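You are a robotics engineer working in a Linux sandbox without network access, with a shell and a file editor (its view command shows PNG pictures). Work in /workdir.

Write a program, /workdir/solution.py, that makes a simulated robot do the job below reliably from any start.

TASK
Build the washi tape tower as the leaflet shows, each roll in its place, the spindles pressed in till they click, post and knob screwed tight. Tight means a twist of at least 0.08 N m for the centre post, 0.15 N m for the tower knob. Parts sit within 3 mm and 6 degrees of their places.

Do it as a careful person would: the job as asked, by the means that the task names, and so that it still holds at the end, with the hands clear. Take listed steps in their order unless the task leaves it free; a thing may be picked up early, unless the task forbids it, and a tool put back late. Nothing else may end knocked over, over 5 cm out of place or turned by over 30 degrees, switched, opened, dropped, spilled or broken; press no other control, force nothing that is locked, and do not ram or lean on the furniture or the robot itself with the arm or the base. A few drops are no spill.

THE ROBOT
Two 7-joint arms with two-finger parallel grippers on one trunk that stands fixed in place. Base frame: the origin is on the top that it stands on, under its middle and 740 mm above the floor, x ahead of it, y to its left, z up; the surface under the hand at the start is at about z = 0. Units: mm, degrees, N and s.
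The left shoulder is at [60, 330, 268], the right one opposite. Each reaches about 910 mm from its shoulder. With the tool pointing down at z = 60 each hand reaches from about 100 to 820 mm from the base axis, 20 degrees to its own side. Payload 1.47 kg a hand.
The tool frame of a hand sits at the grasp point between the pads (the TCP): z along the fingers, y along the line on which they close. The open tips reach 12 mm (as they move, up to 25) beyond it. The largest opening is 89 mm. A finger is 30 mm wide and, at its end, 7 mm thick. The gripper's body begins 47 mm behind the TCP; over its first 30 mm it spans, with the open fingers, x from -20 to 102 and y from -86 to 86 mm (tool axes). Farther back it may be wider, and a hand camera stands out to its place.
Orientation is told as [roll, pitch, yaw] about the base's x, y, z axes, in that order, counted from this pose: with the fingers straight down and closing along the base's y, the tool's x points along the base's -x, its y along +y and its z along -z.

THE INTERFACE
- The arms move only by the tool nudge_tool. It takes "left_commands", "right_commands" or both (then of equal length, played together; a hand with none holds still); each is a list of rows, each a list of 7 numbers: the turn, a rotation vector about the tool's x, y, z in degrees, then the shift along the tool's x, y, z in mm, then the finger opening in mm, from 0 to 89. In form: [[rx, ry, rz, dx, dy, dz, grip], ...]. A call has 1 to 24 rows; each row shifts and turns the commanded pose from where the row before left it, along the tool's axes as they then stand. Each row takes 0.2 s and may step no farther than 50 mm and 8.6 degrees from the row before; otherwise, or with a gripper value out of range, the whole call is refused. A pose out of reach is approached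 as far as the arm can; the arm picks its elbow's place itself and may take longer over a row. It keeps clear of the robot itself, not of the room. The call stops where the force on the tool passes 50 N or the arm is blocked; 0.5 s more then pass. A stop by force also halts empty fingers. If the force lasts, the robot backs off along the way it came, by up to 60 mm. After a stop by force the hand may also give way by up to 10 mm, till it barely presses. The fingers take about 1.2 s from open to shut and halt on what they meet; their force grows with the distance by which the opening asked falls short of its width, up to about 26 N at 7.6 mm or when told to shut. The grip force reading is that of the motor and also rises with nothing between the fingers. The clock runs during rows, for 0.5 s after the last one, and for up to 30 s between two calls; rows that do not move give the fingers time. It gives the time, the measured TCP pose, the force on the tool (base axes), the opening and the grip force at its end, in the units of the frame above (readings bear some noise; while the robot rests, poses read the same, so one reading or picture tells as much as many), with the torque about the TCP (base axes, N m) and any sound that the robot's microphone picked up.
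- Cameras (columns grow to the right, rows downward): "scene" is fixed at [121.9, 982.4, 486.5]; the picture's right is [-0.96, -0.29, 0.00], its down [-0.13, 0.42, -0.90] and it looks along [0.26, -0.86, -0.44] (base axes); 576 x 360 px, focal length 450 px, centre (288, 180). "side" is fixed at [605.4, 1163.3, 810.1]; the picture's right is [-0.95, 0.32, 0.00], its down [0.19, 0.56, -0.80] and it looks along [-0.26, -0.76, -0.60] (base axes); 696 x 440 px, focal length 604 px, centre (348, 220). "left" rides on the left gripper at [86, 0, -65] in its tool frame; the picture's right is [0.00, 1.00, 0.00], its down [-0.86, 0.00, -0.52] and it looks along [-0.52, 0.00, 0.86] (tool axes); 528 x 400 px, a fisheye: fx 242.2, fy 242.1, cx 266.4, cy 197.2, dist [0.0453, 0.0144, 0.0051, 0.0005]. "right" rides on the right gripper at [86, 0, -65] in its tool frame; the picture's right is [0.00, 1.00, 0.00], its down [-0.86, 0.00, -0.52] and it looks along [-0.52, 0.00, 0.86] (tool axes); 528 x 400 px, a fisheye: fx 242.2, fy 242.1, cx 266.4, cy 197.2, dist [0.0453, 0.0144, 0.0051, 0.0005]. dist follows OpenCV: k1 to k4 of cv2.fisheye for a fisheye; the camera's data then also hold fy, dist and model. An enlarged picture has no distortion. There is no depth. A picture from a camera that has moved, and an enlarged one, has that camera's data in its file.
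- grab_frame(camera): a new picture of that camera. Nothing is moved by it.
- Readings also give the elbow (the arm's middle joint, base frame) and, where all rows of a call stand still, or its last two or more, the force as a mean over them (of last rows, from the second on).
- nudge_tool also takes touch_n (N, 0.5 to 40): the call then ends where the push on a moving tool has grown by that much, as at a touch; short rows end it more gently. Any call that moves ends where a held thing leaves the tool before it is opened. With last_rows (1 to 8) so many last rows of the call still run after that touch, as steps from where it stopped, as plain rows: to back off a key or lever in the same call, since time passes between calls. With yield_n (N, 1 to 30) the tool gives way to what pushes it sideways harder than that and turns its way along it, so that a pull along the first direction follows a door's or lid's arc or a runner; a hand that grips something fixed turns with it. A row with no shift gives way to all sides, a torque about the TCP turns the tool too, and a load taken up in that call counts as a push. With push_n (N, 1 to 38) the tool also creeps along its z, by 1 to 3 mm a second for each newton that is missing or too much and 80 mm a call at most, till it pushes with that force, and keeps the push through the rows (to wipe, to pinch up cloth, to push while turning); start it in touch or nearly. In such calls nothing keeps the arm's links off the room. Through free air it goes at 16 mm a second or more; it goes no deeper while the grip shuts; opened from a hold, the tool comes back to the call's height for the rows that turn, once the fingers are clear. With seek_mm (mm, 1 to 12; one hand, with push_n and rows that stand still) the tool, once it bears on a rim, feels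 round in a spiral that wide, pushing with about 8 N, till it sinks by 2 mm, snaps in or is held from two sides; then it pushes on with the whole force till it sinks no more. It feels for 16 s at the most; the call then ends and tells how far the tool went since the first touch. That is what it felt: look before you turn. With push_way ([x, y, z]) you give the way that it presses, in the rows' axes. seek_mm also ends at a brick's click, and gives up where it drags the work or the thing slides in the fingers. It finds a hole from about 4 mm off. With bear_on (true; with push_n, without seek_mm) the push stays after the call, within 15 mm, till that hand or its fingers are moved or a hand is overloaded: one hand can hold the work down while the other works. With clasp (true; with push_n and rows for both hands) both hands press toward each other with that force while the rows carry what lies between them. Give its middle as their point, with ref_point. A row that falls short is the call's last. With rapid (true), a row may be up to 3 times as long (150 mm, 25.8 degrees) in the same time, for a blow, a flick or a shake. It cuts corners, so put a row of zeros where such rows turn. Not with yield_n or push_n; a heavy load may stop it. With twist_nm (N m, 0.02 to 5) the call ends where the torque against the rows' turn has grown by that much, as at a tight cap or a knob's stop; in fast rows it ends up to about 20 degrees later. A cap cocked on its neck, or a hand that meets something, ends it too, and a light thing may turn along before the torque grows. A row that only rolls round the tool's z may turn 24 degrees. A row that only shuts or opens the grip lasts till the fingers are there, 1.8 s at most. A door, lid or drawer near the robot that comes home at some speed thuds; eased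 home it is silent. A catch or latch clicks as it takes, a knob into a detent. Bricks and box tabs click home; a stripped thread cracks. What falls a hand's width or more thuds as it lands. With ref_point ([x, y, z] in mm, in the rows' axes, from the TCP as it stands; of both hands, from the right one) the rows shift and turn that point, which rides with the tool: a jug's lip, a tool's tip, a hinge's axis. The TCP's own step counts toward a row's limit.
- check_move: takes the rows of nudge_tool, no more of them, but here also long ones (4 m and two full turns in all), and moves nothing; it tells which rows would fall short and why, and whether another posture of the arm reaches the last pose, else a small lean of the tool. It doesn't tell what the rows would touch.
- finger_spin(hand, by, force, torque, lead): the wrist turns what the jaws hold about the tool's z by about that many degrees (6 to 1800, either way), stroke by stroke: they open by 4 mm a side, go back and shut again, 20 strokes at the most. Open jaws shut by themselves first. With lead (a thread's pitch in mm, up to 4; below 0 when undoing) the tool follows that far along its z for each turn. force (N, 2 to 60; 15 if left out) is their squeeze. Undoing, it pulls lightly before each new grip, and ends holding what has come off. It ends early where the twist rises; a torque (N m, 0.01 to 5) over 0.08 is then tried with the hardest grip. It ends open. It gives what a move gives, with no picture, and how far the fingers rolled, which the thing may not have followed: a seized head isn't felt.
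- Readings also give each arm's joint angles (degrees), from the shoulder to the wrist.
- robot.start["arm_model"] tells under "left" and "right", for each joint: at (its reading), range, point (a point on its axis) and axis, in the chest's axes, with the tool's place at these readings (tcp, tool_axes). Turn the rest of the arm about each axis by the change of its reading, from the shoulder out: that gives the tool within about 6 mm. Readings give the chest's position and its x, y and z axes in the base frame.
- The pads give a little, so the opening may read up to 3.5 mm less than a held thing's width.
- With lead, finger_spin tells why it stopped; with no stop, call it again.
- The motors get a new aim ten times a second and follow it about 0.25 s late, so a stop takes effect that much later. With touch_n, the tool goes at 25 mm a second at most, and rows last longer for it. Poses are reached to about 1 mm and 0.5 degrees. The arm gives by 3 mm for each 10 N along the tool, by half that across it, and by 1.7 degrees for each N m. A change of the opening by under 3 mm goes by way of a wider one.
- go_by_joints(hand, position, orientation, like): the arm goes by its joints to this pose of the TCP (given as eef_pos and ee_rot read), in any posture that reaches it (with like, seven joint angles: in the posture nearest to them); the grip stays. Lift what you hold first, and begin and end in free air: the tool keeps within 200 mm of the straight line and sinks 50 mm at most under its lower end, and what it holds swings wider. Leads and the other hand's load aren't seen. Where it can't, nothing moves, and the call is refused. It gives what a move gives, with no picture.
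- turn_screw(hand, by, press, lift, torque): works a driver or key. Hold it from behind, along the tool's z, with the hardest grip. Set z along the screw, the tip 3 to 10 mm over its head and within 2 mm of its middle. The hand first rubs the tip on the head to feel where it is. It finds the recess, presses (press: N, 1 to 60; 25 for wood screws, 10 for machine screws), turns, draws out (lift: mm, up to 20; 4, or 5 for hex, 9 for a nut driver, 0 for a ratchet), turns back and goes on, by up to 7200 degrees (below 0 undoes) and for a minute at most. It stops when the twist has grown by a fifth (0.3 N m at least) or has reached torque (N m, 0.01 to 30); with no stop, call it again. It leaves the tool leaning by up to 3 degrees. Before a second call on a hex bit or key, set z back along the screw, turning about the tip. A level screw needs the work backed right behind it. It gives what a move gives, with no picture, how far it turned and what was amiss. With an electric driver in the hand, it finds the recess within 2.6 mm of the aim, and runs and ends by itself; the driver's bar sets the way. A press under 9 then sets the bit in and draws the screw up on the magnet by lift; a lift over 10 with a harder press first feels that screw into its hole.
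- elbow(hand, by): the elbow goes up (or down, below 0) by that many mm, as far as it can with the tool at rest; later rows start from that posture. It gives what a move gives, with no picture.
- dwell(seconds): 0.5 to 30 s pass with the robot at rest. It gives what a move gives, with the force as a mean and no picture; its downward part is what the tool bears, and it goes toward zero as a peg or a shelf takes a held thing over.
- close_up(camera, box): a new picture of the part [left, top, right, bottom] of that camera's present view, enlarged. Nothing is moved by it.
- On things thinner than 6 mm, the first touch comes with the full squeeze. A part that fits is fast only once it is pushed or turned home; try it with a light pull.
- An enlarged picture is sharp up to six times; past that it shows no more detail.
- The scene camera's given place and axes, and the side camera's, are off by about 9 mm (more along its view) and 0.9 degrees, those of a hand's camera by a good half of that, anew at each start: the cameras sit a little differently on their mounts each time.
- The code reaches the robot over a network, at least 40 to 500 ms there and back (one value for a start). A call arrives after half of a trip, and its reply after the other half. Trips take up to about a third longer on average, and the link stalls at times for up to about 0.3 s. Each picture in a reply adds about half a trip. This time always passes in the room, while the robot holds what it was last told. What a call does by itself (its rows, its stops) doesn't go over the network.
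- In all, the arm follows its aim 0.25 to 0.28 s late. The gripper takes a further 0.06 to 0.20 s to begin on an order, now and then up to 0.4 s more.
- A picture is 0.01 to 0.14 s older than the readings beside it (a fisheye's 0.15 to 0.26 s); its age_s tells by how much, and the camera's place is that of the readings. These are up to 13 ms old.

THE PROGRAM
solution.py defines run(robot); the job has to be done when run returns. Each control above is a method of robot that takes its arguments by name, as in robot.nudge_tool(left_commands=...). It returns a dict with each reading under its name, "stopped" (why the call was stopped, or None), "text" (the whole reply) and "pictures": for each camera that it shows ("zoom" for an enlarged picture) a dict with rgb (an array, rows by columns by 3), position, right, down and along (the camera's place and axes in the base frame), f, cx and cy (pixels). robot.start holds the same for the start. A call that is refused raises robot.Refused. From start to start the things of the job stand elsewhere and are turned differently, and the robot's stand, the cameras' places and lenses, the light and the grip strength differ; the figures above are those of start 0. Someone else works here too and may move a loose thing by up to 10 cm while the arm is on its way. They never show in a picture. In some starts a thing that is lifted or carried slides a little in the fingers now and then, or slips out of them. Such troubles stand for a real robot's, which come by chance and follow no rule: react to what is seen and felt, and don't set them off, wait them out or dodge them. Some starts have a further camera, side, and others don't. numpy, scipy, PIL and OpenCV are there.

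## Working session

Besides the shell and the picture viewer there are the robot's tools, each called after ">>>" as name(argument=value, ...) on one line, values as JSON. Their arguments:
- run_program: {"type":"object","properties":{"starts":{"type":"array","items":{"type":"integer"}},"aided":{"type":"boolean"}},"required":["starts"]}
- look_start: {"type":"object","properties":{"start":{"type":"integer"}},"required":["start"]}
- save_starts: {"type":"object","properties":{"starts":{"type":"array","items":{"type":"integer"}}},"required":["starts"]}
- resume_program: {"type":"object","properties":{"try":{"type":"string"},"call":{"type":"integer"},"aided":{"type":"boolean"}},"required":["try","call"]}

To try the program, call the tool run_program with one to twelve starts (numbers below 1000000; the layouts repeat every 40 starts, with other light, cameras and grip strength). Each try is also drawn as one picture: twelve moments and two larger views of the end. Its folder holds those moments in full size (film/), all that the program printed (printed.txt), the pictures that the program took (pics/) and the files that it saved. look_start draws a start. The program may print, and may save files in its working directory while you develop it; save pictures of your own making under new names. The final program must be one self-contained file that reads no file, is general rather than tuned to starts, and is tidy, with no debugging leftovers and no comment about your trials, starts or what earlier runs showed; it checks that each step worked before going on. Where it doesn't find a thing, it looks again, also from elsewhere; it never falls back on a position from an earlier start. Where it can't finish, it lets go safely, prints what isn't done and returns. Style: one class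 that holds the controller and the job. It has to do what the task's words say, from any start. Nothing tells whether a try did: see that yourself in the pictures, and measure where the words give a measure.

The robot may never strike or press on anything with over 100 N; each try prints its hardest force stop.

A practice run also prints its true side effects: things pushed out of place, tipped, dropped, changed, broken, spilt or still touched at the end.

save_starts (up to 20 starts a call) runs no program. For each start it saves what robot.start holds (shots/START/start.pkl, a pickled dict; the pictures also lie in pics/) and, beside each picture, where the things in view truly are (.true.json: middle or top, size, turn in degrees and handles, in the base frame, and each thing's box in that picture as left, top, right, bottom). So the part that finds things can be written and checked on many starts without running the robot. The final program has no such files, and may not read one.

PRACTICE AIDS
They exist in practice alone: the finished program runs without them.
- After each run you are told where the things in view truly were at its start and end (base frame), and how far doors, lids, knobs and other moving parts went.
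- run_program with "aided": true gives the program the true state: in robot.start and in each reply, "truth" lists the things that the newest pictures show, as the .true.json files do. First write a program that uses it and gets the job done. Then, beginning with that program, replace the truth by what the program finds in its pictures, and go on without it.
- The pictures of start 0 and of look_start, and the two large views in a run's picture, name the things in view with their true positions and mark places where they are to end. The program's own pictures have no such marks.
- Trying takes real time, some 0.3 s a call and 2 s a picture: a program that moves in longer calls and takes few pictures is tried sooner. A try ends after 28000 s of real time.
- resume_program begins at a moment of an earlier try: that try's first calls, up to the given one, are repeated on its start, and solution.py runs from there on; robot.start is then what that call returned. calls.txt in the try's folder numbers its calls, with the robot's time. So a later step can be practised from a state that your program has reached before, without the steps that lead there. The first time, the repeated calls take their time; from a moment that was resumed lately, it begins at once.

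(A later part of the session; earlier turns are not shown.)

```bash
cd /workdir && wc -l parts/* && cat parts/10_head.py parts/20_motion.py
```

```text
   67 parts/10_head.py
  257 parts/20_motion.py
  236 parts/30_vision.py
  105 parts/40_scan.py
  167 parts/50_survey.py
  105 parts/60_plan.py
  288 parts/70_job.py
   24 parts/90_debug.py
 1249 total
"""Builds the washi tape tower of the leaflet.

The hand cameras are calibrated on the coloured rings of the base. Every part is then found
by matching its outline to the pictures, measured again in the fingers, and set in by touch.
Lengths are in mm and angles in degrees, in the robot's base frame unless told otherwise.
"""
from types import SimpleNamespace

import cv2
import numpy as np
from scipy.ndimage import median_filter, minimum_filter1d
from scipy.spatial.transform import Rotation

UP = np.array([0.0, 0.0, 1.0])
TOOL_DOWN = np.diag([-1.0, 1.0, -1.0])
CAMERA_AT = np.array([86.0, 0.0, -65.0])
CAMERA_AXES = np.array([[0.0, 1.0, 0.0], [-0.856, 0.0, -0.517], [-0.517, 0.0, 0.856]]).T
WRIST = 247.0
OPEN = 89.0

# The map of the table: its cell size and the x and y of its cells.
CELL = 2.0
MAP_X, MAP_Y = np.arange(-40.0, 760.0, CELL), np.arange(-640.0, 1000.0, CELL)

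# The leaflet's rolls in its order: colour, ring and the height of the roll's foot.
ROLLS = [
    ("brown", "brown", 15), ("green", "green", 15), ("red", "red", 15),
    ("cream", "brown", 45), ("teal", "green", 30), ("orange", "red", 30),
    ("black", "brown", 60), ("blue", "green", 45), ("yellow", "red", 45),
    ("purple", "green", 60), ("pink", "red", 60),
]

# Colours against the table, as logarithms: brightness, red to green, yellow to blue.
COLOURS = {
    "red": (-0.36, 0.42, 0.11), "orange": (-0.18, 0.20, 0.33), "yellow": (-0.04, -0.03, 0.32),
    "pink": (0.07, 0.13, -0.21), "green": (-0.30, -0.32, -0.02), "teal": (-0.22, -0.47, -0.40),
    "blue": (-0.27, -0.22, -0.60), "purple": (-0.20, 0.06, -0.49), "brown": (-0.41, 0.09, 0.03),
    "cream": (0.19, -0.11, -0.18), "black": (-0.60, -0.04, -0.14), "spindle": (-0.50, 0.10, 0.21),
    "post": (-0.46, 0.20, 0.55), "knob": (-0.62, 0.09, 0.03), "plate": (-0.42, 0.02, -0.13),
}

# For each kind of part: its width in the fingers, the height of the finger tips over its
# foot, and the height in the tower at which its foot meets the hole or pin that takes it.
HANDLING = {
    "post": (15.7, 33.0, 25.0), "spindle": (26.0, 45.0, 15.0), "roll": (42.0, 4.0, 89.0),
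    "wide roll": (42.0, 12.0, 89.0), "plate": (30.0, 2.0, 99.0), "knob": (27.5, 11.0, 99.0),
}

# The turned parts as (radius, height), from the foot up.
PROFILES = {
    "base": [(74, 0), (74, 15), (3, 15), (3, 25)],
    "post": [(7.85, 0), (7.85, 66), (3, 66), (3, 82.5), (2, 84)],
    "spindle": [(13, 0.5), (13, 72), (11.4, 75), (5, 75), (5, 81), (3.8, 83)],
    "roll": [(21, 0), (21, 15), (16.5, 15), (15, 15)],
    "wide roll": [(21, 0), (21, 30), (16.5, 30), (15, 30)],
    "knob": [(11, 0), (11, 6), (9.5, 8.5), (13.8, 12), (13.8, 24), (9.8, 28)],
}
# Circles on which a part shows its colour.
SKINS = {
    "post": [(7.85, 25), (7.85, 40), (7.85, 55)],
    "spindle": [(13, 25), (13, 45), (13, 65)],
    "roll": [(18.8, 0), (18.8, 15)],
    "wide roll": [(18.8, 0), (18.8, 30)],
    "knob": [(5, 28), (12, 26), (13.8, 18)],
}
RING_CIRCLES = [(24.9, 15.45), (16.5, 15.45), (13.3, 15.0)]
SOCKETS = 46.0 * np.array([[1.0, 0.0, 0.0], [-0.5, 0.866, 0.0], [-0.5, -0.866, 0.0]])


class Trouble(Exception):
    """A step did not work out as planned."""


class TowerBuilder:
    """The controller of the two arms and the job that they do."""

    def __init__(self, robot):
        self.robot = robot
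        self.state = robot.start
        self.arms = {}
        for hand, side in (("left", 1), ("right", -1)):
            model = robot.start["arm_model"][hand]
            self.arms[hand] = SimpleNamespace(
                model=model, side=side, shoulder=np.array([*model["point"][0][:2], 0.0]),
                aim=self.pose(hand), grip=OPEN, lens=self.view(hand, robot.start["pictures"][hand]),
                mount=np.zeros(6), calibrated=False, parked=False)
        self.chest = np.array(robot.start["chest position"], float)
        self.heard = ""
        self.leaflet, self.boards, self.bare = 495.0, None, None
        self.base, self.sockets = None, {}
        self.parts = [self.part("post", "post", "centre post", None, 15.0)]
        self.parts += [self.part("spindle", "spindle", f"spindle in the {ring} ring", ring, 6.0)
                       for ring in ("brown", "green", "red")]
        self.parts += [self.part("wide roll" if colour == "brown" else "roll", colour, f"{colour} roll", ring, height)
                       for colour, ring, height in ROLLS]
        self.parts += [self.part("plate", "plate", "plate", None, 81.0), self.part("knob", "knob", "knob", None, 90.0)]
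        self.shapes = self.make_shapes()
        self.fixtures = [self.thing("column", arm.shoulder) for arm in self.arms.values()]
        self.fixtures.append(self.thing("column", np.zeros(3)))

    # ------------------------------------------------------------------ geometry

    @staticmethod
    def turn(vector):
        """The rotation matrix of a rotation vector."""
        return cv2.Rodrigues(np.radians(np.asarray(vector, float)))[0]

    @staticmethod
    def turn_vector(matrix):
        return Rotation.from_matrix(matrix).as_rotvec(degrees=True)

    @staticmethod
    def ray(angle):
        """Level unit vectors for headings."""
        angle = np.radians(angle)
        return np.stack([np.cos(angle), np.sin(angle), np.zeros_like(angle)], -1)

    @staticmethod
    def heading(vector):
        return np.degrees(np.arctan2(vector[1], vector[0]))

    @staticmethod
    def wrap(angle):
        return (angle + 180.0) % 360.0 - 180.0

    @staticmethod
    def flat(vector):
        """The level length of vectors."""
        return np.linalg.norm(np.asarray(vector)[..., :2], axis=-1)

    @staticmethod
    def at_height(point, z):
        return np.array([point[0], point[1], z], float)

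    def tool(self, heading, lean=0.0):
        """Tool axes with the camera's side towards heading; the wrist leans over to that side."""
        return self.turn(UP * (heading + 180.0)) @ TOOL_DOWN @ self.turn([0.0, -lean, 0.0])

    # ------------------------------------------------------------------ arm model

    def forward(self, hand, joints):
        """The tool's pose and the joints' axes and points at these joint angles."""
        model = self.arms[hand].model
        rot, shift, axes, points = np.eye(3), self.chest, [], []
        for axis, point, angle in zip(model["axis"], model["point"], joints - model["at"]):
            axes.append(rot @ axis)
            points.append(rot @ point + shift)
            step = self.turn(np.array(axis) * angle)
            shift, rot = shift + rot @ (point - step @ point), rot @ step
        return (rot @ model["tcp"] + shift, rot @ np.array(model["tool_axes"]).T,
                np.array(axes), np.array(points))

    def posture(self, hand, pos, rot):
        """Joint angles with the elbow upright for a tool pose, or None if it is out of reach."""
        arm = self.arms[hand]
        low, high = np.array(arm.model["range"]).T + np.array([[4.0], [-4.0]])
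        azimuth, roll, _ = self.wrist_angles(hand, pos, rot)
        joints = np.array([-arm.side * azimuth, 0.0, 0.0, 130.0, 0.0, 50.0, arm.side * roll])
        for _ in range(25):
            now, now_rot, axes, points = self.forward(hand, joints)
            error = np.r_[pos - now, 3.5 * self.turn_vector(rot @ now_rot.T)]
            if np.linalg.norm(error) < 1.0:
                return joints
            jacobian = np.vstack([np.cross(axes, now - points).T, 200.0 * axes.T])
            jacobian[:, 2] = 0.0
            step = jacobian.T @ np.linalg.solve(jacobian @ jacobian.T + 50.0 * np.eye(6), error)
            joints = np.clip(joints + np.clip(np.degrees(step), -25.0, 25.0), low, high)
        return None

    def wrist_angles(self, hand, pos, rot):
        """The arm's azimuth, and the tool's roll and swing from the vertical relative to it."""
        azimuth = self.heading(pos - WRIST * rot[:, 2] - self.arms[hand].shoulder)
        swing = np.cross(-UP, rot[:, 2])
        angle = np.degrees(np.arctan2(np.linalg.norm(swing), -rot[2, 2]))
        swing *= angle / max(np.linalg.norm(swing), 1e-9)
        roll = self.wrap(self.heading(self.turn(-swing) @ rot[:, 0]) - azimuth)
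        return azimuth, roll, swing

    # ------------------------------------------------------------------ motion

    @staticmethod
    def other(hand):
        return "right" if hand == "left" else "left"

    def pose(self, hand):
        rot = Rotation.from_euler("xyz", self.state[hand + "_ee_rot"], degrees=True).as_matrix()
        return np.array(self.state[hand + "_eef_pos"], float), rot @ TOOL_DOWN

    def force(self, hand):
        return np.array(self.state.get(hand + "_mean force", self.state[hand + "_force"]), float)

    def gap(self, hand):
        return self.state[hand + "_finger_gap"]

    def note(self, reply):
        self.state = reply
        self.heard += str(reply.get("heard", ""))
        return reply["stopped"]

    def follow(self, hand, poses, step=40.0, spin=20.0, rest=1, **guard):
        """Leads the tool through poses in straight rows. Returns why it stopped early, or None."""
        arm = self.arms[hand]
        rows, ends = [], []
        pos, rot = arm.aim
        for next_pos, next_rot in poses:
            turn = self.turn_vector(rot.T @ next_rot)
            rolls = np.linalg.norm(turn[:2]) < 1e-3 and np.linalg.norm(next_pos - pos) < 1e-3
            count = max(np.linalg.norm(next_pos - pos) / step,
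                        np.linalg.norm(turn) / (spin if rolls else min(spin, 8.4)), 1e-6)
            count = int(np.ceil(count - 1e-9))
            shift = (next_pos - pos) / count
            for _ in range(count):
                rows.append([*(turn / count), *(rot.T @ shift), arm.grip])
                pos, rot = pos + shift, rot @ self.turn(turn / count)
                ends.append((pos, rot))
        rows += [[0.0] * 6 + [arm.grip]] * rest
        ends += [(pos, rot)] * rest
        for first in range(0, len(rows), 24):
            batch = [[float(value) for value in row] for row in rows[first:first + 24]]
            stopped = self.note(self.robot.nudge_tool(**{hand + "_commands": batch}, **guard))
            if stopped:
                now, now_rot = self.pose(hand)
                arm.aim = (now, arm.aim[1] if np.allclose(arm.aim[1], rot) else now_rot)
                return stopped
            arm.aim = ends[first + len(batch) - 1]
        return None

    def shift(self, hand, by, **options):
        pos, rot = self.arms[hand].aim
        return self.follow(hand, [(pos + by, rot)], **options)

    def arrive(self, hand, poses, **options):
        """Follows poses through free air and makes sure that the tool ends at the last one."""
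        pos, rot = poses[-1]
        for _ in range(4):
            stopped = self.follow(hand, poses, **options)
            if stopped:
                raise Trouble(f"the {hand} arm was stopped: {stopped}")
            now, now_rot = self.pose(hand)
            miss, skew = np.linalg.norm(now - pos), np.linalg.norm(self.turn_vector(now_rot.T @ rot))
            if miss < 2.0 and skew < 0.7:
                return
            self.arms[hand].aim, poses = (now, now_rot), [(pos, rot)]
            if miss > 25.0 or skew > 15.0:
                break
        raise Trouble(f"the {hand} arm does not reach {pos.round()}")

    def set_grip(self, hand, opening):
        self.arms[hand].grip = float(opening)
        self.follow(hand, [], rest=2)

    def jump(self, hand, pos, rot):
        """Goes by the joints into the posture with the elbow upright."""
        like = self.posture(hand, pos, rot)
        angles = Rotation.from_matrix(rot @ TOOL_DOWN).as_euler("xyz", degrees=True)
        options = {} if like is None else {"like": like.tolist()}
        try:
            stopped = self.note(self.robot.go_by_joints(
                hand=hand, position=pos.tolist(), orientation=angles.tolist(), **options))
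        except self.robot.Refused:
            return False
        self.arms[hand].aim = self.pose(hand) if stopped else (pos, rot)
        return not stopped

    def route(self, hand, start, goal, front):
        """Poses from start to goal that sweep round the shoulder within the wrist's range."""
        shoulder = self.arms[hand].shoulder
        ends = []
        for pos, rot in (start, goal):
            _, roll, swing = self.wrist_angles(hand, pos, rot)
            ends.append(np.r_[self.heading(pos - shoulder), self.flat(pos - shoulder), pos[2], roll, swing])
        change = ends[1] - ends[0]
        turns = abs(change[0]) + abs(change[3]) + np.linalg.norm(change[4:])
        length = np.linalg.norm([np.radians(change[0]) * max(ends[0][1], ends[1][1]), *change[1:3]])
        count = int(max(length / 36.0, turns / 7.5)) + 1
        poses = []
        for share in np.arange(1, count) / count:
            azimuth, radius, z, roll, *swing = ends[0] + share * change
            radius = max(radius, min(300.0, radius + 4.0 * abs(change[0]) * share * (1 - share)))
            pos = self.at_height(shoulder + radius * self.ray(azimuth), z)
            pos[0] = min(pos[0], front)
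            swing = self.turn(swing)
            azimuth = self.heading(pos + WRIST * swing @ UP - shoulder)
            poses.append((pos, swing @ self.tool(azimuth + roll)))
        return poses + [goal]

    def way_to(self, hand, pos, rot, height):
        """Poses that rise, cross the table in front of the leaflets and come down at a pose."""
        front = self.leaflet - 15.0
        ends = []
        for end_pos, end_rot in (self.arms[hand].aim, (pos, rot)):
            high = self.at_height(end_pos, max(end_pos[2], height))
            ends.append([(high, end_rot), (high - [max(high[0] - front, 0.0), 0.0, 0.0], end_rot)])
        return ends[0] + self.route(hand, ends[0][1], ends[1][1], front) + [ends[1][0], (pos, rot)]

    def travel(self, hand, pos, rot, height=200.0):
        """Goes to a pose over the top of all things, with the other arm out of the way."""
        self.park(self.other(hand))
        self.arms[hand].parked = False
        self.arrive(hand, self.way_to(hand, pos, rot, height))

    def reachable(self, hand, pos, rot):
        """Asks the robot whether the way to a pose is open to the arm."""
        poses = self.way_to(hand, pos, rot, 200.0)
        poses = poses[:2] + poses[2:-3][::len(poses) // 19 + 1] + poses[-3:]
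        rows = [[*map(float, self.turn_vector(rot0.T @ rot1)), *map(float, rot0.T @ (pos1 - pos0)), 60.0]
                for (pos0, rot0), (pos1, rot1) in zip([self.arms[hand].aim] + poses, poses)]
        text = self.robot.check_move(**{hand + "_commands": rows})["text"]
        if "every row is in reach" not in text: self.log("check", hand, pos, text[:300])
        return "every row is in reach" in text

    def park(self, hand):
        """Takes an arm up and to its own side, with the elbow upright."""
        arm = self.arms[hand]
        if arm.parked:
            return
        pos, rot = arm.aim
        near = arm.shoulder + 330.0 * self.ray(self.heading(pos - arm.shoulder)) + 330.0 * UP
        self.follow(hand, [(self.at_height(pos, max(pos[2], 260.0)), rot), (near, rot)])
        place = arm.shoulder + 320.0 * self.ray(50.0 * arm.side) + 330.0 * UP, self.tool(50.0 * arm.side)
        if not self.jump(hand, *place):
            self.arrive(hand, self.way_to(hand, *place, 330.0))
        arm.parked = True
```

```bash
cd /workdir && cat parts/30_vision.py parts/40_scan.py
```

```text
    # ------------------------------------------------------------------ shapes

    def circle(self, radius, height, centre=np.zeros(3)):
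        """Rows of point, tangent and the normal of a face that must be in view."""
        angles = np.linspace(0.0, 360.0, int(np.clip(3.0 * radius, 12, 90)), endpoint=False)
        out = self.ray(angles)
        return np.hstack([centre + radius * out + height * UP, self.ray(angles + 90.0), 0.0 * out])

    def line(self, start, end, face=np.zeros(3)):
        length = np.linalg.norm(end - start)
        count = int(max(length / 2.5, 1))
        points = start + np.outer((np.arange(count) + 0.5) / count, end - start)
        return np.hstack([points, np.tile([*(end - start) / length, *face], (count, 1))])

    def make_shapes(self):
        """For each kind of thing its sharp edges, its turned sides and cylinders that fill it."""
        shapes = {}
        for kind, profile in PROFILES.items():
            spans = [(*low, *high) for low, high in zip(profile, profile[1:]) if high[1] > low[1]]
            shapes[kind] = SimpleNamespace(
                edges=[self.circle(*corner) for corner in profile],
                sides=[(r0, z0, z1) for r0, z0, r1, z1 in spans if r0 == r1],
                solids=[(0.0, 0.0, min(r0, r1), z0, z1) for r0, z0, r1, z1 in spans])
        for kind, circles in SKINS.items():
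            shapes[kind].skin = np.vstack([self.circle(*circle)[:, :3] for circle in circles])
        shapes["base"].edges += [self.circle(*ring, socket) for socket in SOCKETS for ring in RING_CIRCLES]
        plate = shapes["plate"] = SimpleNamespace(edges=[self.circle(3.7, 9.0)], sides=[], solids=[])
        plate.skin = np.vstack([self.line(0.2 * socket, 0.8 * socket)[:, :3] for socket in SOCKETS]) + 9.0 * UP
        for socket in SOCKETS:
            out = socket / 46.0
            side = np.cross(UP, out)
            corners = [along * out + across * side
                       for along, across in ((8.66, -15), (60, -15), (60, 15), (8.66, 15))]
            for start, end in zip(corners, corners[1:]):
                plate.edges += [self.line(start + 9.0 * UP, end + 9.0 * UP),
                                self.line(start, end, np.cross(end - start, UP))]
            plate.edges.append(self.circle(5.7, 9.0, socket))
            plate.solids += [(*(along * out[:2]), 15.0, 0.0, 9.0) for along in (10.0, 28.0, 45.0)]
        for shape in shapes.values():
            shape.edges = np.vstack(shape.edges)
        shapes["holder"] = SimpleNamespace(solids=[(0.0, 0.0, 40.0, 0.0, 16.0)])
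        shapes["column"] = SimpleNamespace(solids=[(0.0, 0.0, 64.0, 0.0, 15.0), (0.0, 0.0, 50.0, 0.0, 330.0)])
        return shapes

    @staticmethod
    def thing(kind, pos, rot=np.eye(3)):
        return SimpleNamespace(kind=kind, pos=np.array(pos, float), rot=rot)

    @staticmethod
    def part(kind, colour, name, ring, height):
        width, depth, entry = HANDLING[kind]
        return SimpleNamespace(
            kind=kind, colour=colour, name=name, ring=ring, height=height, width=width, depth=depth, entry=entry,
            pos=None, rot=np.eye(3), hand=None, in_hand=None, placed=False, disturbed=False)

    @staticmethod
    def tips(gap):
        """How far the finger tips reach beyond the TCP."""
        return np.interp(gap, [16, 26, 42, 58, 74, 89], [25.0, 24.8, 23.6, 21.2, 17.5, 12.0])

    def hand_boxes(self, gap):
        """The hand as boxes in the tool frame: rows of lower and upper corners."""
        tip, half = self.tips(gap), gap / 2.0
        finger = [(-15.5, half, tip - 42, 15.5, half + 7, tip), (-9, half, tip - 50, 9, half + 13, tip - 9),
                  (-14, half, -48, 14, half + 30, tip - 45), (-14, 0, -80, 14, half + 47, -44)]
        mirrored = [(x0, -y1, z0, x1, -y0, z1) for x0, y0, z0, x1, y1, z1 in finger]
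        body = [(-24, -50, -100, 24, 50, -47), (-37, -50, -200, 37, 50, -100), (-55, -25, -119, -32, 25, -82),
                (30, -15, -99, 112, 15, -65)]
        return np.array(finger + mirrored + body, float)

    # ------------------------------------------------------------------ pictures

    def view(self, hand, picture):
        """A picture with the camera and the hand as they stood when it was taken."""
        return SimpleNamespace(
            hand=hand, rgb=picture["rgb"],
            origin=np.array(picture["position"], float),
            axes=np.array([picture["right"], picture["down"], picture["along"]], float).T,
            focal=np.array([picture["f"], picture.get("fy", picture["f"])]),
            centre=np.array([picture["cx"], picture["cy"]]), dist=picture.get("dist"),
            tool=self.pose(hand), gap=self.gap(hand))

    def grab(self, hand):
        return self.view(hand, self.robot.grab_frame(camera=hand)["pictures"][hand])

    def zoom(self, hand, things, margin=8.0):
        """An enlarged picture of things."""
        lens, (pos, rot) = self.arms[hand].lens, self.pose(hand)
        lens.origin, lens.axes = pos + rot @ CAMERA_AT, rot @ CAMERA_AXES
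        points, across = self.contours(lens.origin, things)
        pixels = self.project(lens, np.vstack([points + margin * across, points - margin * across]))
        size = np.array(lens.rgb.shape[1::-1]) - 1
        low, high = np.clip(pixels.min(0), 0, size), np.clip(pixels.max(0), 0, size)
        side = np.clip((high - low).max(), 80, 300)
        low = np.clip((low + high - side) / 2, 0, size - side)
        reply = self.robot.close_up(camera=hand, box=[int(value) for value in (*low, *(low + side))])
        return self.view(hand, reply["pictures"]["zoom"])

    def camera(self, view):
        """The place and axes of a view's camera, corrected for the error of its mount."""
        mount = self.arms[view.hand].mount
        return view.origin + view.axes @ mount[:3], view.axes @ self.turn(mount[3:])

    def project(self, view, points):
        origin, axes = self.camera(view)
        local = (points - origin) @ axes
        if view.dist is None:
            scale = 1.0 / np.maximum(local[..., 2], 1e-3)
        else:
            radius = self.flat(local) + 1e-9
            angle = np.arctan2(radius, local[..., 2])
            scale = angle * np.polyval([*view.dist[::-1], 1.0], angle ** 2) / radius
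        return (view.centre + view.focal * local[..., :2] * scale[..., None]).astype(np.float32)

    def sample(self, view, points):
        """The picture's colours at an array of points with two leading axes."""
        if not hasattr(view, "smooth"):
            view.smooth = cv2.GaussianBlur(view.rgb.astype(np.float32), (0, 0), 0.6 if view.dist is not None else 1.0)
        return cv2.remap(view.smooth, self.project(view, points), None, cv2.INTER_LINEAR,
                         borderMode=cv2.BORDER_REPLICATE)

    def visible(self, view, points, things=()):
        """Which points are in the picture and hidden neither by the fingers nor by things."""
        eye = self.camera(view)[0]
        pixels = self.project(view, points)
        seen = ((pixels > 4) & (pixels < np.array(view.rgb.shape[1::-1]) - 5)).all(-1)
        if view.dist is not None:
            seen &= self.flat(pixels - view.centre) < 1.1 * view.focal[0]
        pos, rot = view.tool
        start, way = (eye - pos) @ rot, (points - eye) @ rot + 1e-9
        for box in self.hand_boxes(view.gap)[:9]:
            low, high = (box[:3] - 0.7 - start) / way, (box[3:] + 0.7 - start) / way
            enter, leave = np.minimum(low, high).max(-1), np.maximum(low, high).min(-1)
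            seen &= (enter > leave) | (enter > 0.99) | (leave < 0.0)
        return seen & self.in_sight(eye, points, things)

    def in_sight(self, eye, points, things):
        seen = np.ones(points.shape[:-1], bool)
        for thing in things:
            start, way = (eye - thing.pos) @ thing.rot, (points - eye) @ thing.rot + 1e-9
            for x, y, radius, bottom, top in self.shapes[thing.kind].solids:
                low, high = (bottom + 0.2 - start[2]) / way[..., 2], (top - 0.2 - start[2]) / way[..., 2]
                enter, leave = np.maximum(np.minimum(low, high), 0.0), np.minimum(np.maximum(low, high), 1.0)
                off = start[:2] - (x, y)
                nearest = np.clip(-way[..., :2] @ off / self.flat(way) ** 2, enter, leave)
                seen &= (enter > leave) | (self.flat(off + nearest[..., None] * way[..., :2]) > radius - 0.25)
        return seen

    def contours(self, eye, things):
        """Points on the edges of things as seen from eye, and across each edge a unit step."""
        points, tangents = [], []
        for thing in things:
            shape, start = self.shapes[thing.kind], (eye - thing.pos) @ thing.rot
            rows = [shape.edges[np.einsum("ij,ij->i", shape.edges[:, 6:], start - shape.edges[:, :3]) >= 0.0]]
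            for radius, bottom, top in shape.sides:
                if self.flat(start) > radius + 1.0:
                    spread = np.degrees(np.arccos(radius / self.flat(start)))
                    for out in radius * self.ray(self.heading(start) + np.array([-spread, spread])):
                        rows.append(self.line(out + bottom * UP, out + top * UP))
            rows = np.vstack(rows)
            points.append(thing.pos + rows[:, :3] @ thing.rot.T)
            tangents.append(rows[:, 3:6] @ thing.rot.T)
        points, tangents = np.vstack(points), np.vstack(tangents)
        across = np.cross(points - eye, tangents)
        return points, across / np.linalg.norm(across, axis=1, keepdims=True)

    def outline(self, view, things, others):
        points, across = self.contours(self.camera(view)[0], things)
        seen = self.visible(view, points, [*things, *others])
        return points[seen], across[seen]

    def edge_profiles(self, view, points, across, offsets):
        """How strong an edge is, from 0 to 1, at these offsets across each point."""
        pixel = np.median(np.linalg.norm(points - view.origin, axis=1)) / view.focal[0]
        colours = self.sample(view, points[:, None] + across[:, None] * offsets[:, None])
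        half = max(int(round(1.0 * pixel / (offsets[1] - offsets[0]))), 1)
        padded = np.pad(colours, ((0, 0), (half, half), (0, 0)), mode="edge")
        change = np.linalg.norm(padded[:, 2 * half:] - padded[:, :-2 * half], axis=2)
        change /= colours.mean(2) + 25.0
        return change / (change + 0.12), pixel

    def match(self, views, things, spread, others=(), axes=np.eye(3), search=True):
        """Moves things as one body till their outline lies on the edges in the pictures.

        spread tells how far each of three shifts and three turns about axes may be off, and
        with six more numbers the same for the camera's mount. Returns how good the match is.
        """
        spread = np.r_[spread, np.zeros(12 - len(spread))]
        free = spread > 0
        random = np.random.default_rng(0)
        total, quality = np.zeros(free.sum()), 0.0
        for stage in range(3):
            pivot, slopes, profiles, pixels = things[0].pos, [], [], []
            reach = 2.5 * spread[:3].max() + 2.0 if search and stage == 0 else 3.0
            offsets = np.arange(-reach, reach + 0.01, 0.1)
            for view in views:
                points, across = self.outline(view, things, others)
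                if len(points) < 8:
                    continue
                eye, eye_axes = self.camera(view)
                slopes.append(np.hstack([
                    across @ axes, np.radians(np.cross(points - pivot, across)) @ axes,
                    -across @ view.axes, -np.radians(np.cross(points - eye, across)) @ eye_axes])[:, free])
                profile, pixel = self.edge_profiles(view, points, across, offsets)
                profiles.append(profile)
                pixels.append(np.full(len(points), max(pixel, 0.2)))
            if not slopes:
                return 0.0
            slopes, profiles, pixels = np.vstack(slopes), np.vstack(profiles), np.concatenate(pixels)
            step = np.zeros(free.sum())
            if search and stage == 0:
                some = random.permutation(len(slopes))[:400]
                for scale in (1.0, 0.4, 0.15):
                    trials = step + scale * spread[free] * random.uniform(-2.0, 2.0, (1500, len(step)))
                    index = np.clip(np.rint((trials @ slopes[some].T + reach) / 0.1), 0, len(offsets) - 1)
                    step = trials[profiles[some, index.astype(int)].mean(1).argmax()]
            peaks = np.zeros_like(profiles)
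            inner = profiles[:, 1:-1]
            peaks[:, 1:-1] = inner * ((inner >= profiles[:, :-2]) & (inner > profiles[:, 2:]))
            for width in (2.5, 1.8, 1.3, 1.3):
                miss = (offsets - (slopes @ step)[:, None]) / (width * pixels[:, None])
                scores = peaks * np.exp(-0.5 * miss ** 2)
                weights = (scores.max(1) / pixels) ** 2
                prior = 1.0 / spread[free] ** 2
                step = np.linalg.solve((slopes.T * weights) @ slopes + np.diag(prior),
                                       slopes.T @ (weights * offsets[scores.argmax(1)]) - prior * total)
            total += step
            quality = scores.max(1).mean()
            change = np.zeros(12)
            change[free] = step
            self.arms[views[0].hand].mount += change[6:]
            turn = self.turn(axes @ change[3:6])
            for thing in things:
                thing.pos, thing.rot = pivot + turn @ (thing.pos - pivot) + axes @ change[:3], turn @ thing.rot
        return quality

    # ------------------------------------------------------------------ searching the table

    def plan_view(self, view):
        """The picture laid onto the table: its edges by their doubled angle, its warmth, and a weight."""
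        if not hasattr(view, "plan"):
            eye, span = self.camera(view)[0], np.arange(-240, 241) * CELL
            around = np.dstack([*np.meshgrid(span, span), np.full((481, 481), -eye[2])])
            colours = self.sample(view, eye + around)
            slope = cv2.Sobel(colours, -1, 1, 0) + 1j * cv2.Sobel(colours, -1, 0, 1)
            edge = (slope ** 2).sum(2) / (4.0 * (colours.mean(2) + 25.0)) ** 2
            edge /= np.abs(edge) + 0.12 * np.sqrt(np.abs(edge)) + 1e-6
            weight = np.clip(1.0 - (self.flat(around) / (1.3 * eye[2])) ** 2, 0.0, 1.0)
            weight[weight > 0] *= self.visible(view, (eye + around)[weight > 0], self.fixtures)
            weight = cv2.erode(weight, np.ones((5, 5)))
            warmth = (colours[..., 0] - colours[..., 2]) / (colours.sum(2) + 15.0)
            view.plan = (np.dstack([edge.real, edge.imag, warmth, weight > 0]) * weight[..., None]).astype(np.float32)
        return view.plan

    def level(self, view, z, x=MAP_X[None], y=MAP_Y[:, None]):
        """The edges and weights of a view at points of height z, by default at the map's cells."""
        eye = self.camera(view)[0]
        scale = eye[2] / (eye[2] - z) / CELL
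        u, v = np.broadcast_arrays((x - eye[0]) * scale + 240, (y - eye[1]) * scale + 240)
        return cv2.remap(self.plan_view(view), u.astype(np.float32), v.astype(np.float32), cv2.INTER_LINEAR)

    def scan(self, views, kind, rot, z, levels):
        """For each cell of the map, how well the edges fit a thing that lies there."""
        thing, eye = self.thing(kind, z * UP, rot), 1e4 * UP + 1.0
        points, across = self.contours(eye, [thing])
        keep = self.in_sight(eye, points, [thing]) & (points[:, 2] > 3.0)
        points, normals = points[keep], (across[keep, 0] + 1j * across[keep, 1]) ** 2
        score = 0.0
        heights = np.round(points[:, 2] / 5.0) * 5.0
        half = int(self.flat(points).max() / CELL) + 2
        for height in np.unique(heights):
            if height not in levels:
                total = sum(self.level(view, height) for view in views)
                levels[height] = total[..., :2] / (total[..., 3:] + 0.25)
            kernel = np.zeros((2 * half + 1,) * 2, complex)
            cells = np.rint(points[heights == height, 1::-1] / CELL).astype(int) + half
            np.add.at(kernel, tuple(cells.T), normals[heights == height] / len(points))
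            score += cv2.filter2D(levels[height][..., 0], -1, kernel.real)
            score += cv2.filter2D(levels[height][..., 1], -1, kernel.imag)
        radius, bottom, top = (self.shapes[kind].sides or [(0, 0, 0)])[0]
        if rot[2, 2] > 0.9 and top - bottom > 50.0:
            sides, weight = 0.0, 2.0
            for view in views:
                eye = self.camera(view)[0]
                out = (MAP_X[None] - eye[0]) + 1j * (MAP_Y[:, None] - eye[1]) + 1e-3
                side = (1j * out / np.abs(out)).astype(np.complex64)
                normal = side ** 2
                for sign in (-radius, radius):
                    for height in (25.0, 40.0, 55.0, 68.0):
                        edge = self.level(view, height, MAP_X + sign * side.real, MAP_Y[:, None] + sign * side.imag)
                        sides += edge[..., 0] * normal.real + edge[..., 1] * normal.imag
                        weight += edge[..., 3]
            score = 0.4 * score + 0.6 * sides / weight
        return score

    def candidates(self, views, kind, poses, count, levels, allowed=True):
        """The best places for a thing in any of these poses, each a turn and a height."""
        scores = np.array([self.scan(views, kind, rot, z, levels) for rot, z in poses])
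        best, found = scores.max(0) * allowed, []
        for _ in range(count):
            row, column = np.unravel_index(best.argmax(), best.shape)
            rot, z = poses[scores[:, row, column].argmax()]
            found.append(self.thing(kind, [MAP_X[column], MAP_Y[row], z], rot))
            found[-1].score = best[row, column]
            cv2.circle(best, (int(column), int(row)), 10, 0.0, -1)
        return found

    def colour(self, views, thing, others=()):
        """A part's colour against the table round it: brightness, red to green, yellow to blue."""
        shape, tints = self.shapes[thing.kind], []
        for view in views:
            points = thing.pos + shape.skin @ thing.rot.T
            points = points[self.visible(view, points, [thing, *others])]
            ground = self.at_height(thing.pos, 0.0) + self.circle(45.0, 0.0)[:, :3]
            ground = ground[self.visible(view, ground, [thing, *others])]
            if len(points) > 5 and len(ground) > 20 and self.flat(thing.pos - view.origin) < 1.1 * view.origin[2]:
                own, table = (np.log(np.median(self.sample(view, p[None])[0], 0) + 10.0) for p in (points, ground))
                tints.append(own - table)
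        if not tints:
            return np.full(3, 9.0)
        red, green, blue = np.median(tints, 0)
        return np.array([(red + green + blue) / 3.0, red - green, (red + green) / 2.0 - blue])

    def mismatch(self, part, colour):
        return np.linalg.norm((colour - COLOURS[part.colour]) / [0.22, 0.06, 0.08])

    def map_table(self, views):
        """Finds the foot of the leaflets and the cells that lie on the table before them."""
        total = sum(self.level(view, 0.0) for view in views)
        warmth, seen = total[..., 2] / (total[..., 3] + 1e-6), total[..., 3] > 0.05
        reach = np.hypot(MAP_X - self.base.pos[0], MAP_Y[:, None] - self.base.pos[1])
        warmth /= np.median(warmth[seen & (reach < 200.0)])
        wood = (seen & (warmth > 0.6)).astype(np.float32)
        _, labels, stats, _ = cv2.connectedComponentsWithStats((seen & (warmth < 0.6)).astype(np.uint8))
        paper = (labels > 0) & (stats[labels, cv2.CC_STAT_AREA] > 900)
        onset = paper & (np.roll(cv2.blur(wood, (61, 1)), 31, 1) > 0.55) & (MAP_X > self.base.pos[0] + 80.0)
        feet = np.where(onset.any(1), MAP_X[onset.argmax(1)], MAP_X[-1])
        self.leaflet = np.median(feet[np.abs(MAP_Y - self.base.pos[1]) < 150.0])
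        self.boards = minimum_filter1d(np.minimum(median_filter(feet, 15), self.leaflet + 185.0), 9)
        self.bare = cv2.blur(wood, (45, 45)) * (MAP_X < self.boards[:, None])
```

```bash
cd /workdir && cat parts/50_survey.py parts/60_plan.py
```

```text
    # ------------------------------------------------------------------ finding the parts

    def seat(self, part):
        """Where a part's foot belongs."""
        socket = SOCKETS[self.sockets[part.ring]] if part.ring else np.zeros(3)
        return self.base.pos + self.base.rot @ socket + part.height * UP

    def things(self, but=()):
        """All that stands on the table, with the fitted parts where the base has them."""
        for part in self.parts:
            if part.placed:
                part.pos, part.rot = self.seat(part), self.base.rot
        found = [self.base, *self.fixtures, *(part for part in self.parts if part.pos is not None)]
        return [thing for thing in found if thing is not None and not any(thing is other for other in but)]

    def frame(self):
        """The base and the parts that are fixed to it without play."""
        self.things()
        return [self.base] + [part for part in self.parts if part.placed and part.kind in ("post", "spindle")]

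    def viewpoint(self, hand, pos, rot):
        """Travels to a pose, or as near to it as is easy for the arm."""
        for shoulder, far in ((self.arms[self.other(hand)].shoulder, 2000.0), (self.arms[hand].shoulder, 640.0)):
            radius = np.clip(self.flat(pos - shoulder), 290.0, far)
            pos = self.at_height(shoulder + radius * self.ray(self.heading(pos - shoulder)), pos[2])
        roll = self.wrist_angles(hand, pos, rot)[1]
        rot = self.turn(UP * (np.clip(roll, -150.0, 150.0) - roll)) @ rot
        self.park(self.other(hand))
        if not self.reachable(hand, pos, rot):
            return False
        self.travel(hand, pos, rot)
        return True

    def find_base(self):
        """Looks for the base till one picture shows it clearly, and tells its rings by colour."""
        poses = [(self.turn(UP * angle), 0.0) for angle in range(0, 120, 6)]
        stands = [(330, 330, -90), (330, 120, 90), (330, 0, -90), (330, 480, 90),
                  (330, -100, 90), (330, 600, -90), (400, 200, 0), (400, -100, 0)]
        if self.base is not None:
            stands = [(*(self.base.pos[:2] - 40.0 * self.ray(heading)[:2]), heading) for heading in (-90, 0, 70)] + stands
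        for x, y, heading in stands:
            if not self.viewpoint("left", np.array([x, y, 320.0]), self.tool(heading)):
                continue
            base = self.candidates([self.grab("left")], "base", poses, 1, {})[0]
            view = self.zoom("left", [base], 15.0)
            built = [self.thing(part.kind, base.pos + base.rot @ socket + part.height * UP)
                     for part in self.parts if part.placed
                     for socket in (SOCKETS if part.ring else np.zeros((1, 3)))]
            quality = self.match([view], [base], [4, 4, 0.5 if self.arms["left"].calibrated else 6, 0, 0, 2], built)
            tints = []
            for socket in SOCKETS:
                points = base.pos + self.circle(23.6, 15.0, socket)[:, :3] @ base.rot.T
                points = points[self.visible(view, points, built)]
                if len(points) > 5:
                    red, green, _ = np.median(self.sample(view, points[None])[0], 0) + 10.0
                    tints.append(np.log(red / green))
            self.log("base", base.pos, base.score, quality, tints)
            if quality > 0.5 and len(tints) == 3 and np.diff(np.sort(tints)).min() > 0.15:
                base.pos[2] = 0.0
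                self.base, self.sockets = base, dict(zip(("green", "brown", "red"), np.argsort(tints)))
                return
        raise Trouble("the base is not to be seen")

    def calibrate(self, hand):
        """Finds the error of a hand camera's mount from views of the base from all round."""
        arm, views, rows, places = self.arms[hand], [], [], []
        azimuth = self.heading(self.base.pos - arm.shoulder)
        for roll, height, lean in ((-135, 220, 0), (-45, 260, -25), (45, 200, 0), (135, 280, 0),
                                   (0, 220, -15), (90, 240, 15), (-90, 240, 0)):
            pos = self.at_height(self.base.pos + 30.0 * self.ray(azimuth + roll), height)
            if len(views) == 4 or not self.viewpoint(hand, pos, self.tool(azimuth + roll, lean)):
                continue
            view, seen = self.zoom(hand, [self.base], 15.0), self.thing("base", self.base.pos, self.base.rot)
            others = self.things(but=[self.base])
            if max(self.match([view], [seen], [spread, spread, 5, 0, 0, 2], others) for spread in (8, 3)) > 0.5:
                views.append(view)
                rows.append(np.hstack([view.axes, -np.eye(3)[:, :2]]))
                places.append(seen.pos)
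                self.base.rot = seen.rot
        if len(views) < 3:
            raise Trouble("the base is not where it was seen")
        solution = np.linalg.lstsq(np.vstack(rows), -np.concatenate(places), rcond=None)[0]
        arm.mount[:3] += solution[:3]
        self.base.pos = self.at_height(solution[3:], 0.0)
        spread = [2, 2, 0, 0, 0, 1, 4, 4, 4, 0.6, 0.6, 0.6]
        quality = self.match(views, [self.base], spread, self.things(but=[self.base]), search=False)
        self.log("calibrated", hand, quality, self.base.pos, arm.mount)
        if quality < 0.5:
            arm.mount[:] = 0.0
            raise Trouble("the views of the base do not agree")
        arm.calibrated = True

    def survey_views(self, shift):
        """Pictures of the whole table round the base, from both directions."""
        views = []
        for x, y, heading in ((90, 330, -70), (-70, 130, -110), (90, -60, -70), (-70, -260, -110), (70, -380, -80),
                              (-90, -230, 80), (90, -50, 70), (-90, 130, 90), (90, 300, 70), (-70, 420, 100)):
            pos = np.array([np.clip(self.base.pos[0], 310.0, 390.0) + x, self.base.pos[1] + y + shift, 300.0])
            if self.viewpoint("left", pos, self.tool(heading + 0.2 * shift)):
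                views.append(self.grab("left"))
        return views

    def resting_poses(self, part):
        """The turns and heights at which a part may lie on the table."""
        if part.kind == "plate":
            return [[(self.turn(UP * angle), 0.0) for angle in range(0, 120, 6)]]
        poses = [[(np.eye(3), 0.0)]]
        if part.kind == "post":
            poses.append([(np.eye(3), 4.0)])
        if part.disturbed:
            lying = self.turn([0.0, 90.0, 0.0])
            poses.append([(self.turn(UP * angle) @ lying, part.width / 2.0) for angle in range(0, 360, 10)])
        return poses

    def middle(self, thing):
        return thing.pos + thing.rot[:, 2] * max(solid[4] for solid in self.shapes[thing.kind].solids) / 2.0

    def identify(self, views):
        """Gives each loose part the place that fits its shape and colour best."""
        loose = [part for part in self.parts if not part.placed]
        allowed = (self.bare > 0.35) & (np.hypot(MAP_X - self.base.pos[0], MAP_Y[:, None] - self.base.pos[1]) > 76.0)
        levels, offers = {}, []
        for part in loose:
            part.pos = None
        others = self.things()
        for kind in dict.fromkeys(part.kind for part in loose):
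            parts = [part for part in loose if part.kind == kind]
            for poses in self.resting_poses(max(parts, key=lambda part: part.disturbed)):
                for thing in self.candidates(views, kind, poses, len(parts) + 3, levels, allowed):
                    near = [view for view in views if self.flat(thing.pos - view.origin) < 1.1 * view.origin[2]]
                    if thing.score < 0.2 or not near:
                        continue
                    spread = [1.5, 1.5, 0, 0, 0, 3 if len(poses) > 1 else 0]
                    merit = thing.score + self.match(near, [thing], spread, others, search=len(poses) > 1)
                    colour = self.colour(near, thing, others)
                    offers += [(merit - 0.08 * self.mismatch(part, colour), part, thing) for part in parts]
        taken = []
        for merit, part, thing in sorted(offers, key=lambda offer: -offer[0]):
            middle = self.middle(thing)
            if merit > 0.75 and part.pos is None and all(
                    self.flat(middle - place) > 0.45 * (part.width + width) for place, width in taken):
                part.pos, part.rot = thing.pos, thing.rot
                taken.append((middle, 70.0 if part.kind == "plate" else part.width))
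                self.log("  found", part.name, part.pos, part.rot[2, 2], merit)
        post = self.parts[0]
        if not post.placed and not post.disturbed and post.pos is not None:
            self.fixtures[3:] = [self.thing("holder", self.at_height(post.pos, 0.0))]

    def survey(self):
        """Finds the base and all loose parts; looks again from elsewhere for those it misses."""
        self.set_grip("left", OPEN)
        self.find_base()
        if not self.arms["left"].calibrated:
            self.calibrate("left")
        views = []
        for shift in (0.0, 90.0, -90.0):
            views += self.survey_views(shift)
            self.keep("survey", views)
            self.map_table(views)
            self.identify(views)
            missing = [part for part in self.parts if part.pos is None]
            if not missing:
                return
            for part in missing:
                part.disturbed = True
        self.log("missing", [part.name for part in missing])

    # ------------------------------------------------------------------ choosing a grasp

    def hand_points(self, gap):
        """Points on the surface of the hand, in the tool frame."""
        clouds = []
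        for box in self.hand_boxes(gap):
            spans = [np.linspace(low, high, int((high - low) / 10.0) + 2) for low, high in zip(box[:3], box[3:])]
            grid = np.stack(np.meshgrid(*spans), -1).reshape(-1, 3)
            clouds.append(grid[((grid == box[:3]) | (grid == box[3:])).any(1)])
        return np.vstack(clouds)

    def clearance(self, points, things):
        """The least room between points and the table, leaflets, wall and things."""
        x, y, z = points.T
        room = min((np.interp(y, MAP_Y, self.boards) + 0.55 * z - x).min() - 4.0, self.leaflet + 185.0 - x.max())
        for thing in things:
            if self.flat(thing.pos - points[0]) > 280.0:
                continue
            for cx, cy, radius, bottom, top in self.shapes[thing.kind].solids:
                upright = thing.rot[2, 2] > 0.9
                for along in [top] if upright else np.linspace(bottom, top, 5):
                    centre = thing.pos + thing.rot @ [cx, cy, along] + (0.0 if upright else radius) * UP
                    room = min(room, np.maximum(self.flat(points - centre) - radius, 4.0 * (z - centre[2])).min())
        return room

    def merit(self, hand, pos, rot, cloud, things):
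        """How good a pose is for the hand; not above zero if it cannot be used."""
        radius = self.flat(pos - WRIST * rot[:, 2] - self.arms[hand].shoulder)
        roll = abs(self.wrist_angles(hand, pos, rot)[1])
        points = pos + cloud @ rot.T
        if not 208.0 < radius < 700.0 or roll > 160.0 or points[cloud[:, 2] < -30.0, 2].min() < 6.0:
            return 0.0
        ease = 1.0 - roll / 700.0 - max(240.0 - radius, radius - 675.0, 0.0) / 60.0
        return (min(self.clearance(points, things), 25.0) - 3.0) * ease

    def grip_pose(self, part, rot, out):
        """Where the TCP stands to grip a part with these tool axes, out from the part's axis."""
        axis, tip = part.rot[:, 2], self.tips(part.width)
        slope = rot[:, 0] @ axis
        touch = np.clip(-16.0 * slope, -8.0, 8.0)
        point = part.pos + part.rot @ out + axis * (part.depth + (15.5 - abs(touch)) * abs(slope))
        pos = point - rot @ [touch, 0.0, tip]
        lowest = pos[2] + tip * rot[2, 2] - 15.5 * abs(rot[2, 0])
        return pos + max(2.0 - lowest, 0.0) * UP

    def grips(self, part, lean):
        """The tool axes and offsets with which a part can be gripped at this lean."""
        if part.kind == "plate":
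            return [(self.tool(self.heading(part.rot @ socket) + about, lean), 0.6 * socket)
                    for socket in SOCKETS for about in (0.0, 180.0)]
        if part.rot[2, 2] > 0.9:
            return [(self.tool(heading, lean), np.zeros(3)) for heading in range(0, 360, 15)]
        return [(self.tool(self.heading(part.rot[:, 2]) + (180.0 if lean < 0 else 0.0), lean), np.zeros(3))]

    def plan(self, part, spots=None):
        """Chooses the hand and its poses to take a part to its seat, or else to one of some spots."""
        things = self.things(but=[part])
        wide, narrow = (self.hand_points(part.width + extra) for extra in (20.0, 10.0))
        leans = (0.0, 15.0, -15.0, 25.0, -25.0, 33.0) if part.rot[2, 2] > 0.9 else (-45.0, -55.0, 45.0)
        if spots is None and part.kind in ("post", "knob"):
            leans = (0.0,) if part.rot[2, 2] > 0.9 else ()
        turns = [self.turn(UP * angle) for angle in range(0, 360, 15)]
        if spots is None:
            spots, turns = [self.seat(part) + 3.0 * UP], [self.base.rot @ turn for turn in turns]
            turns = turns[::8] if part.kind == "plate" else turns
        for least in (9.0, 0.0):
            for lean in leans:
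                for hand in self.arms:
                    picks = [(self.grip_pose(part, rot, out), rot, out) for rot, out in self.grips(part, lean)]
                    picks = [(self.merit(hand, *pick[:2], wide, things), *pick) for pick in picks]
                    picks = sorted((pick for pick in picks if pick[0] > least), key=lambda pick: -pick[0])
                    for _, pos, rot, out in picks[:6]:
                        places = []
                        for spot in spots:
                            for turn in turns:
                                motion = turn @ part.rot.T
                                pose = (spot + motion @ (pos - part.pos), motion @ rot)
                                places.append((self.merit(hand, *pose, narrow, things), pose, spot))
                        places = sorted((place for place in places if place[0] > least / 3.0), key=lambda place: -place[0])
                        if not places:
                            continue
                        self.park(self.other(hand))
                        if not self.reachable(hand, pos, rot):
                            continue
                        for merit, pose, spot in places[:4]:
                            if self.reachable(hand, *pose):
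                                self.log("plan", part.name, hand, "lean", lean, "pick", self.heading(rot[:, 0]), _, "place", self.heading(pose[1][:, 0]), merit)
                                return SimpleNamespace(hand=hand, rot=rot, out=out, place_rot=pose[1], spot=spot)
        return None

    def free_spots(self):
        """Places on the bare table, far from all things, from where a part is easily taken."""
        x, y = np.meshgrid(MAP_X[::10], MAP_Y[::10])
        spots = np.dstack([x, y, 0.0 * x])[(self.bare[::10, ::10] > 0.8) & (x < self.leaflet - 60.0)]
        radii = np.array([self.flat(spots - arm.shoulder) for arm in self.arms.values()])
        spots = spots[(radii.min(0) > 260.0) & (radii[0] < 640.0) & (spots[:, 0] > 150.0)
                      & (self.flat(spots - self.base.pos) < 330.0)]
        room = np.min([self.flat(spots - self.middle(thing)) - (75.0 if thing.kind in ("base", "plate", "column") else 35.0)
                       for thing in self.things()], 0)
        chosen = []
        for spot in spots[np.argsort(-room)][:max(int((room > 45.0).sum()), 1)]:
            if all(self.flat(spot - other) > 90.0 for other in chosen):
                chosen.append(spot)
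        return chosen[:4]
```

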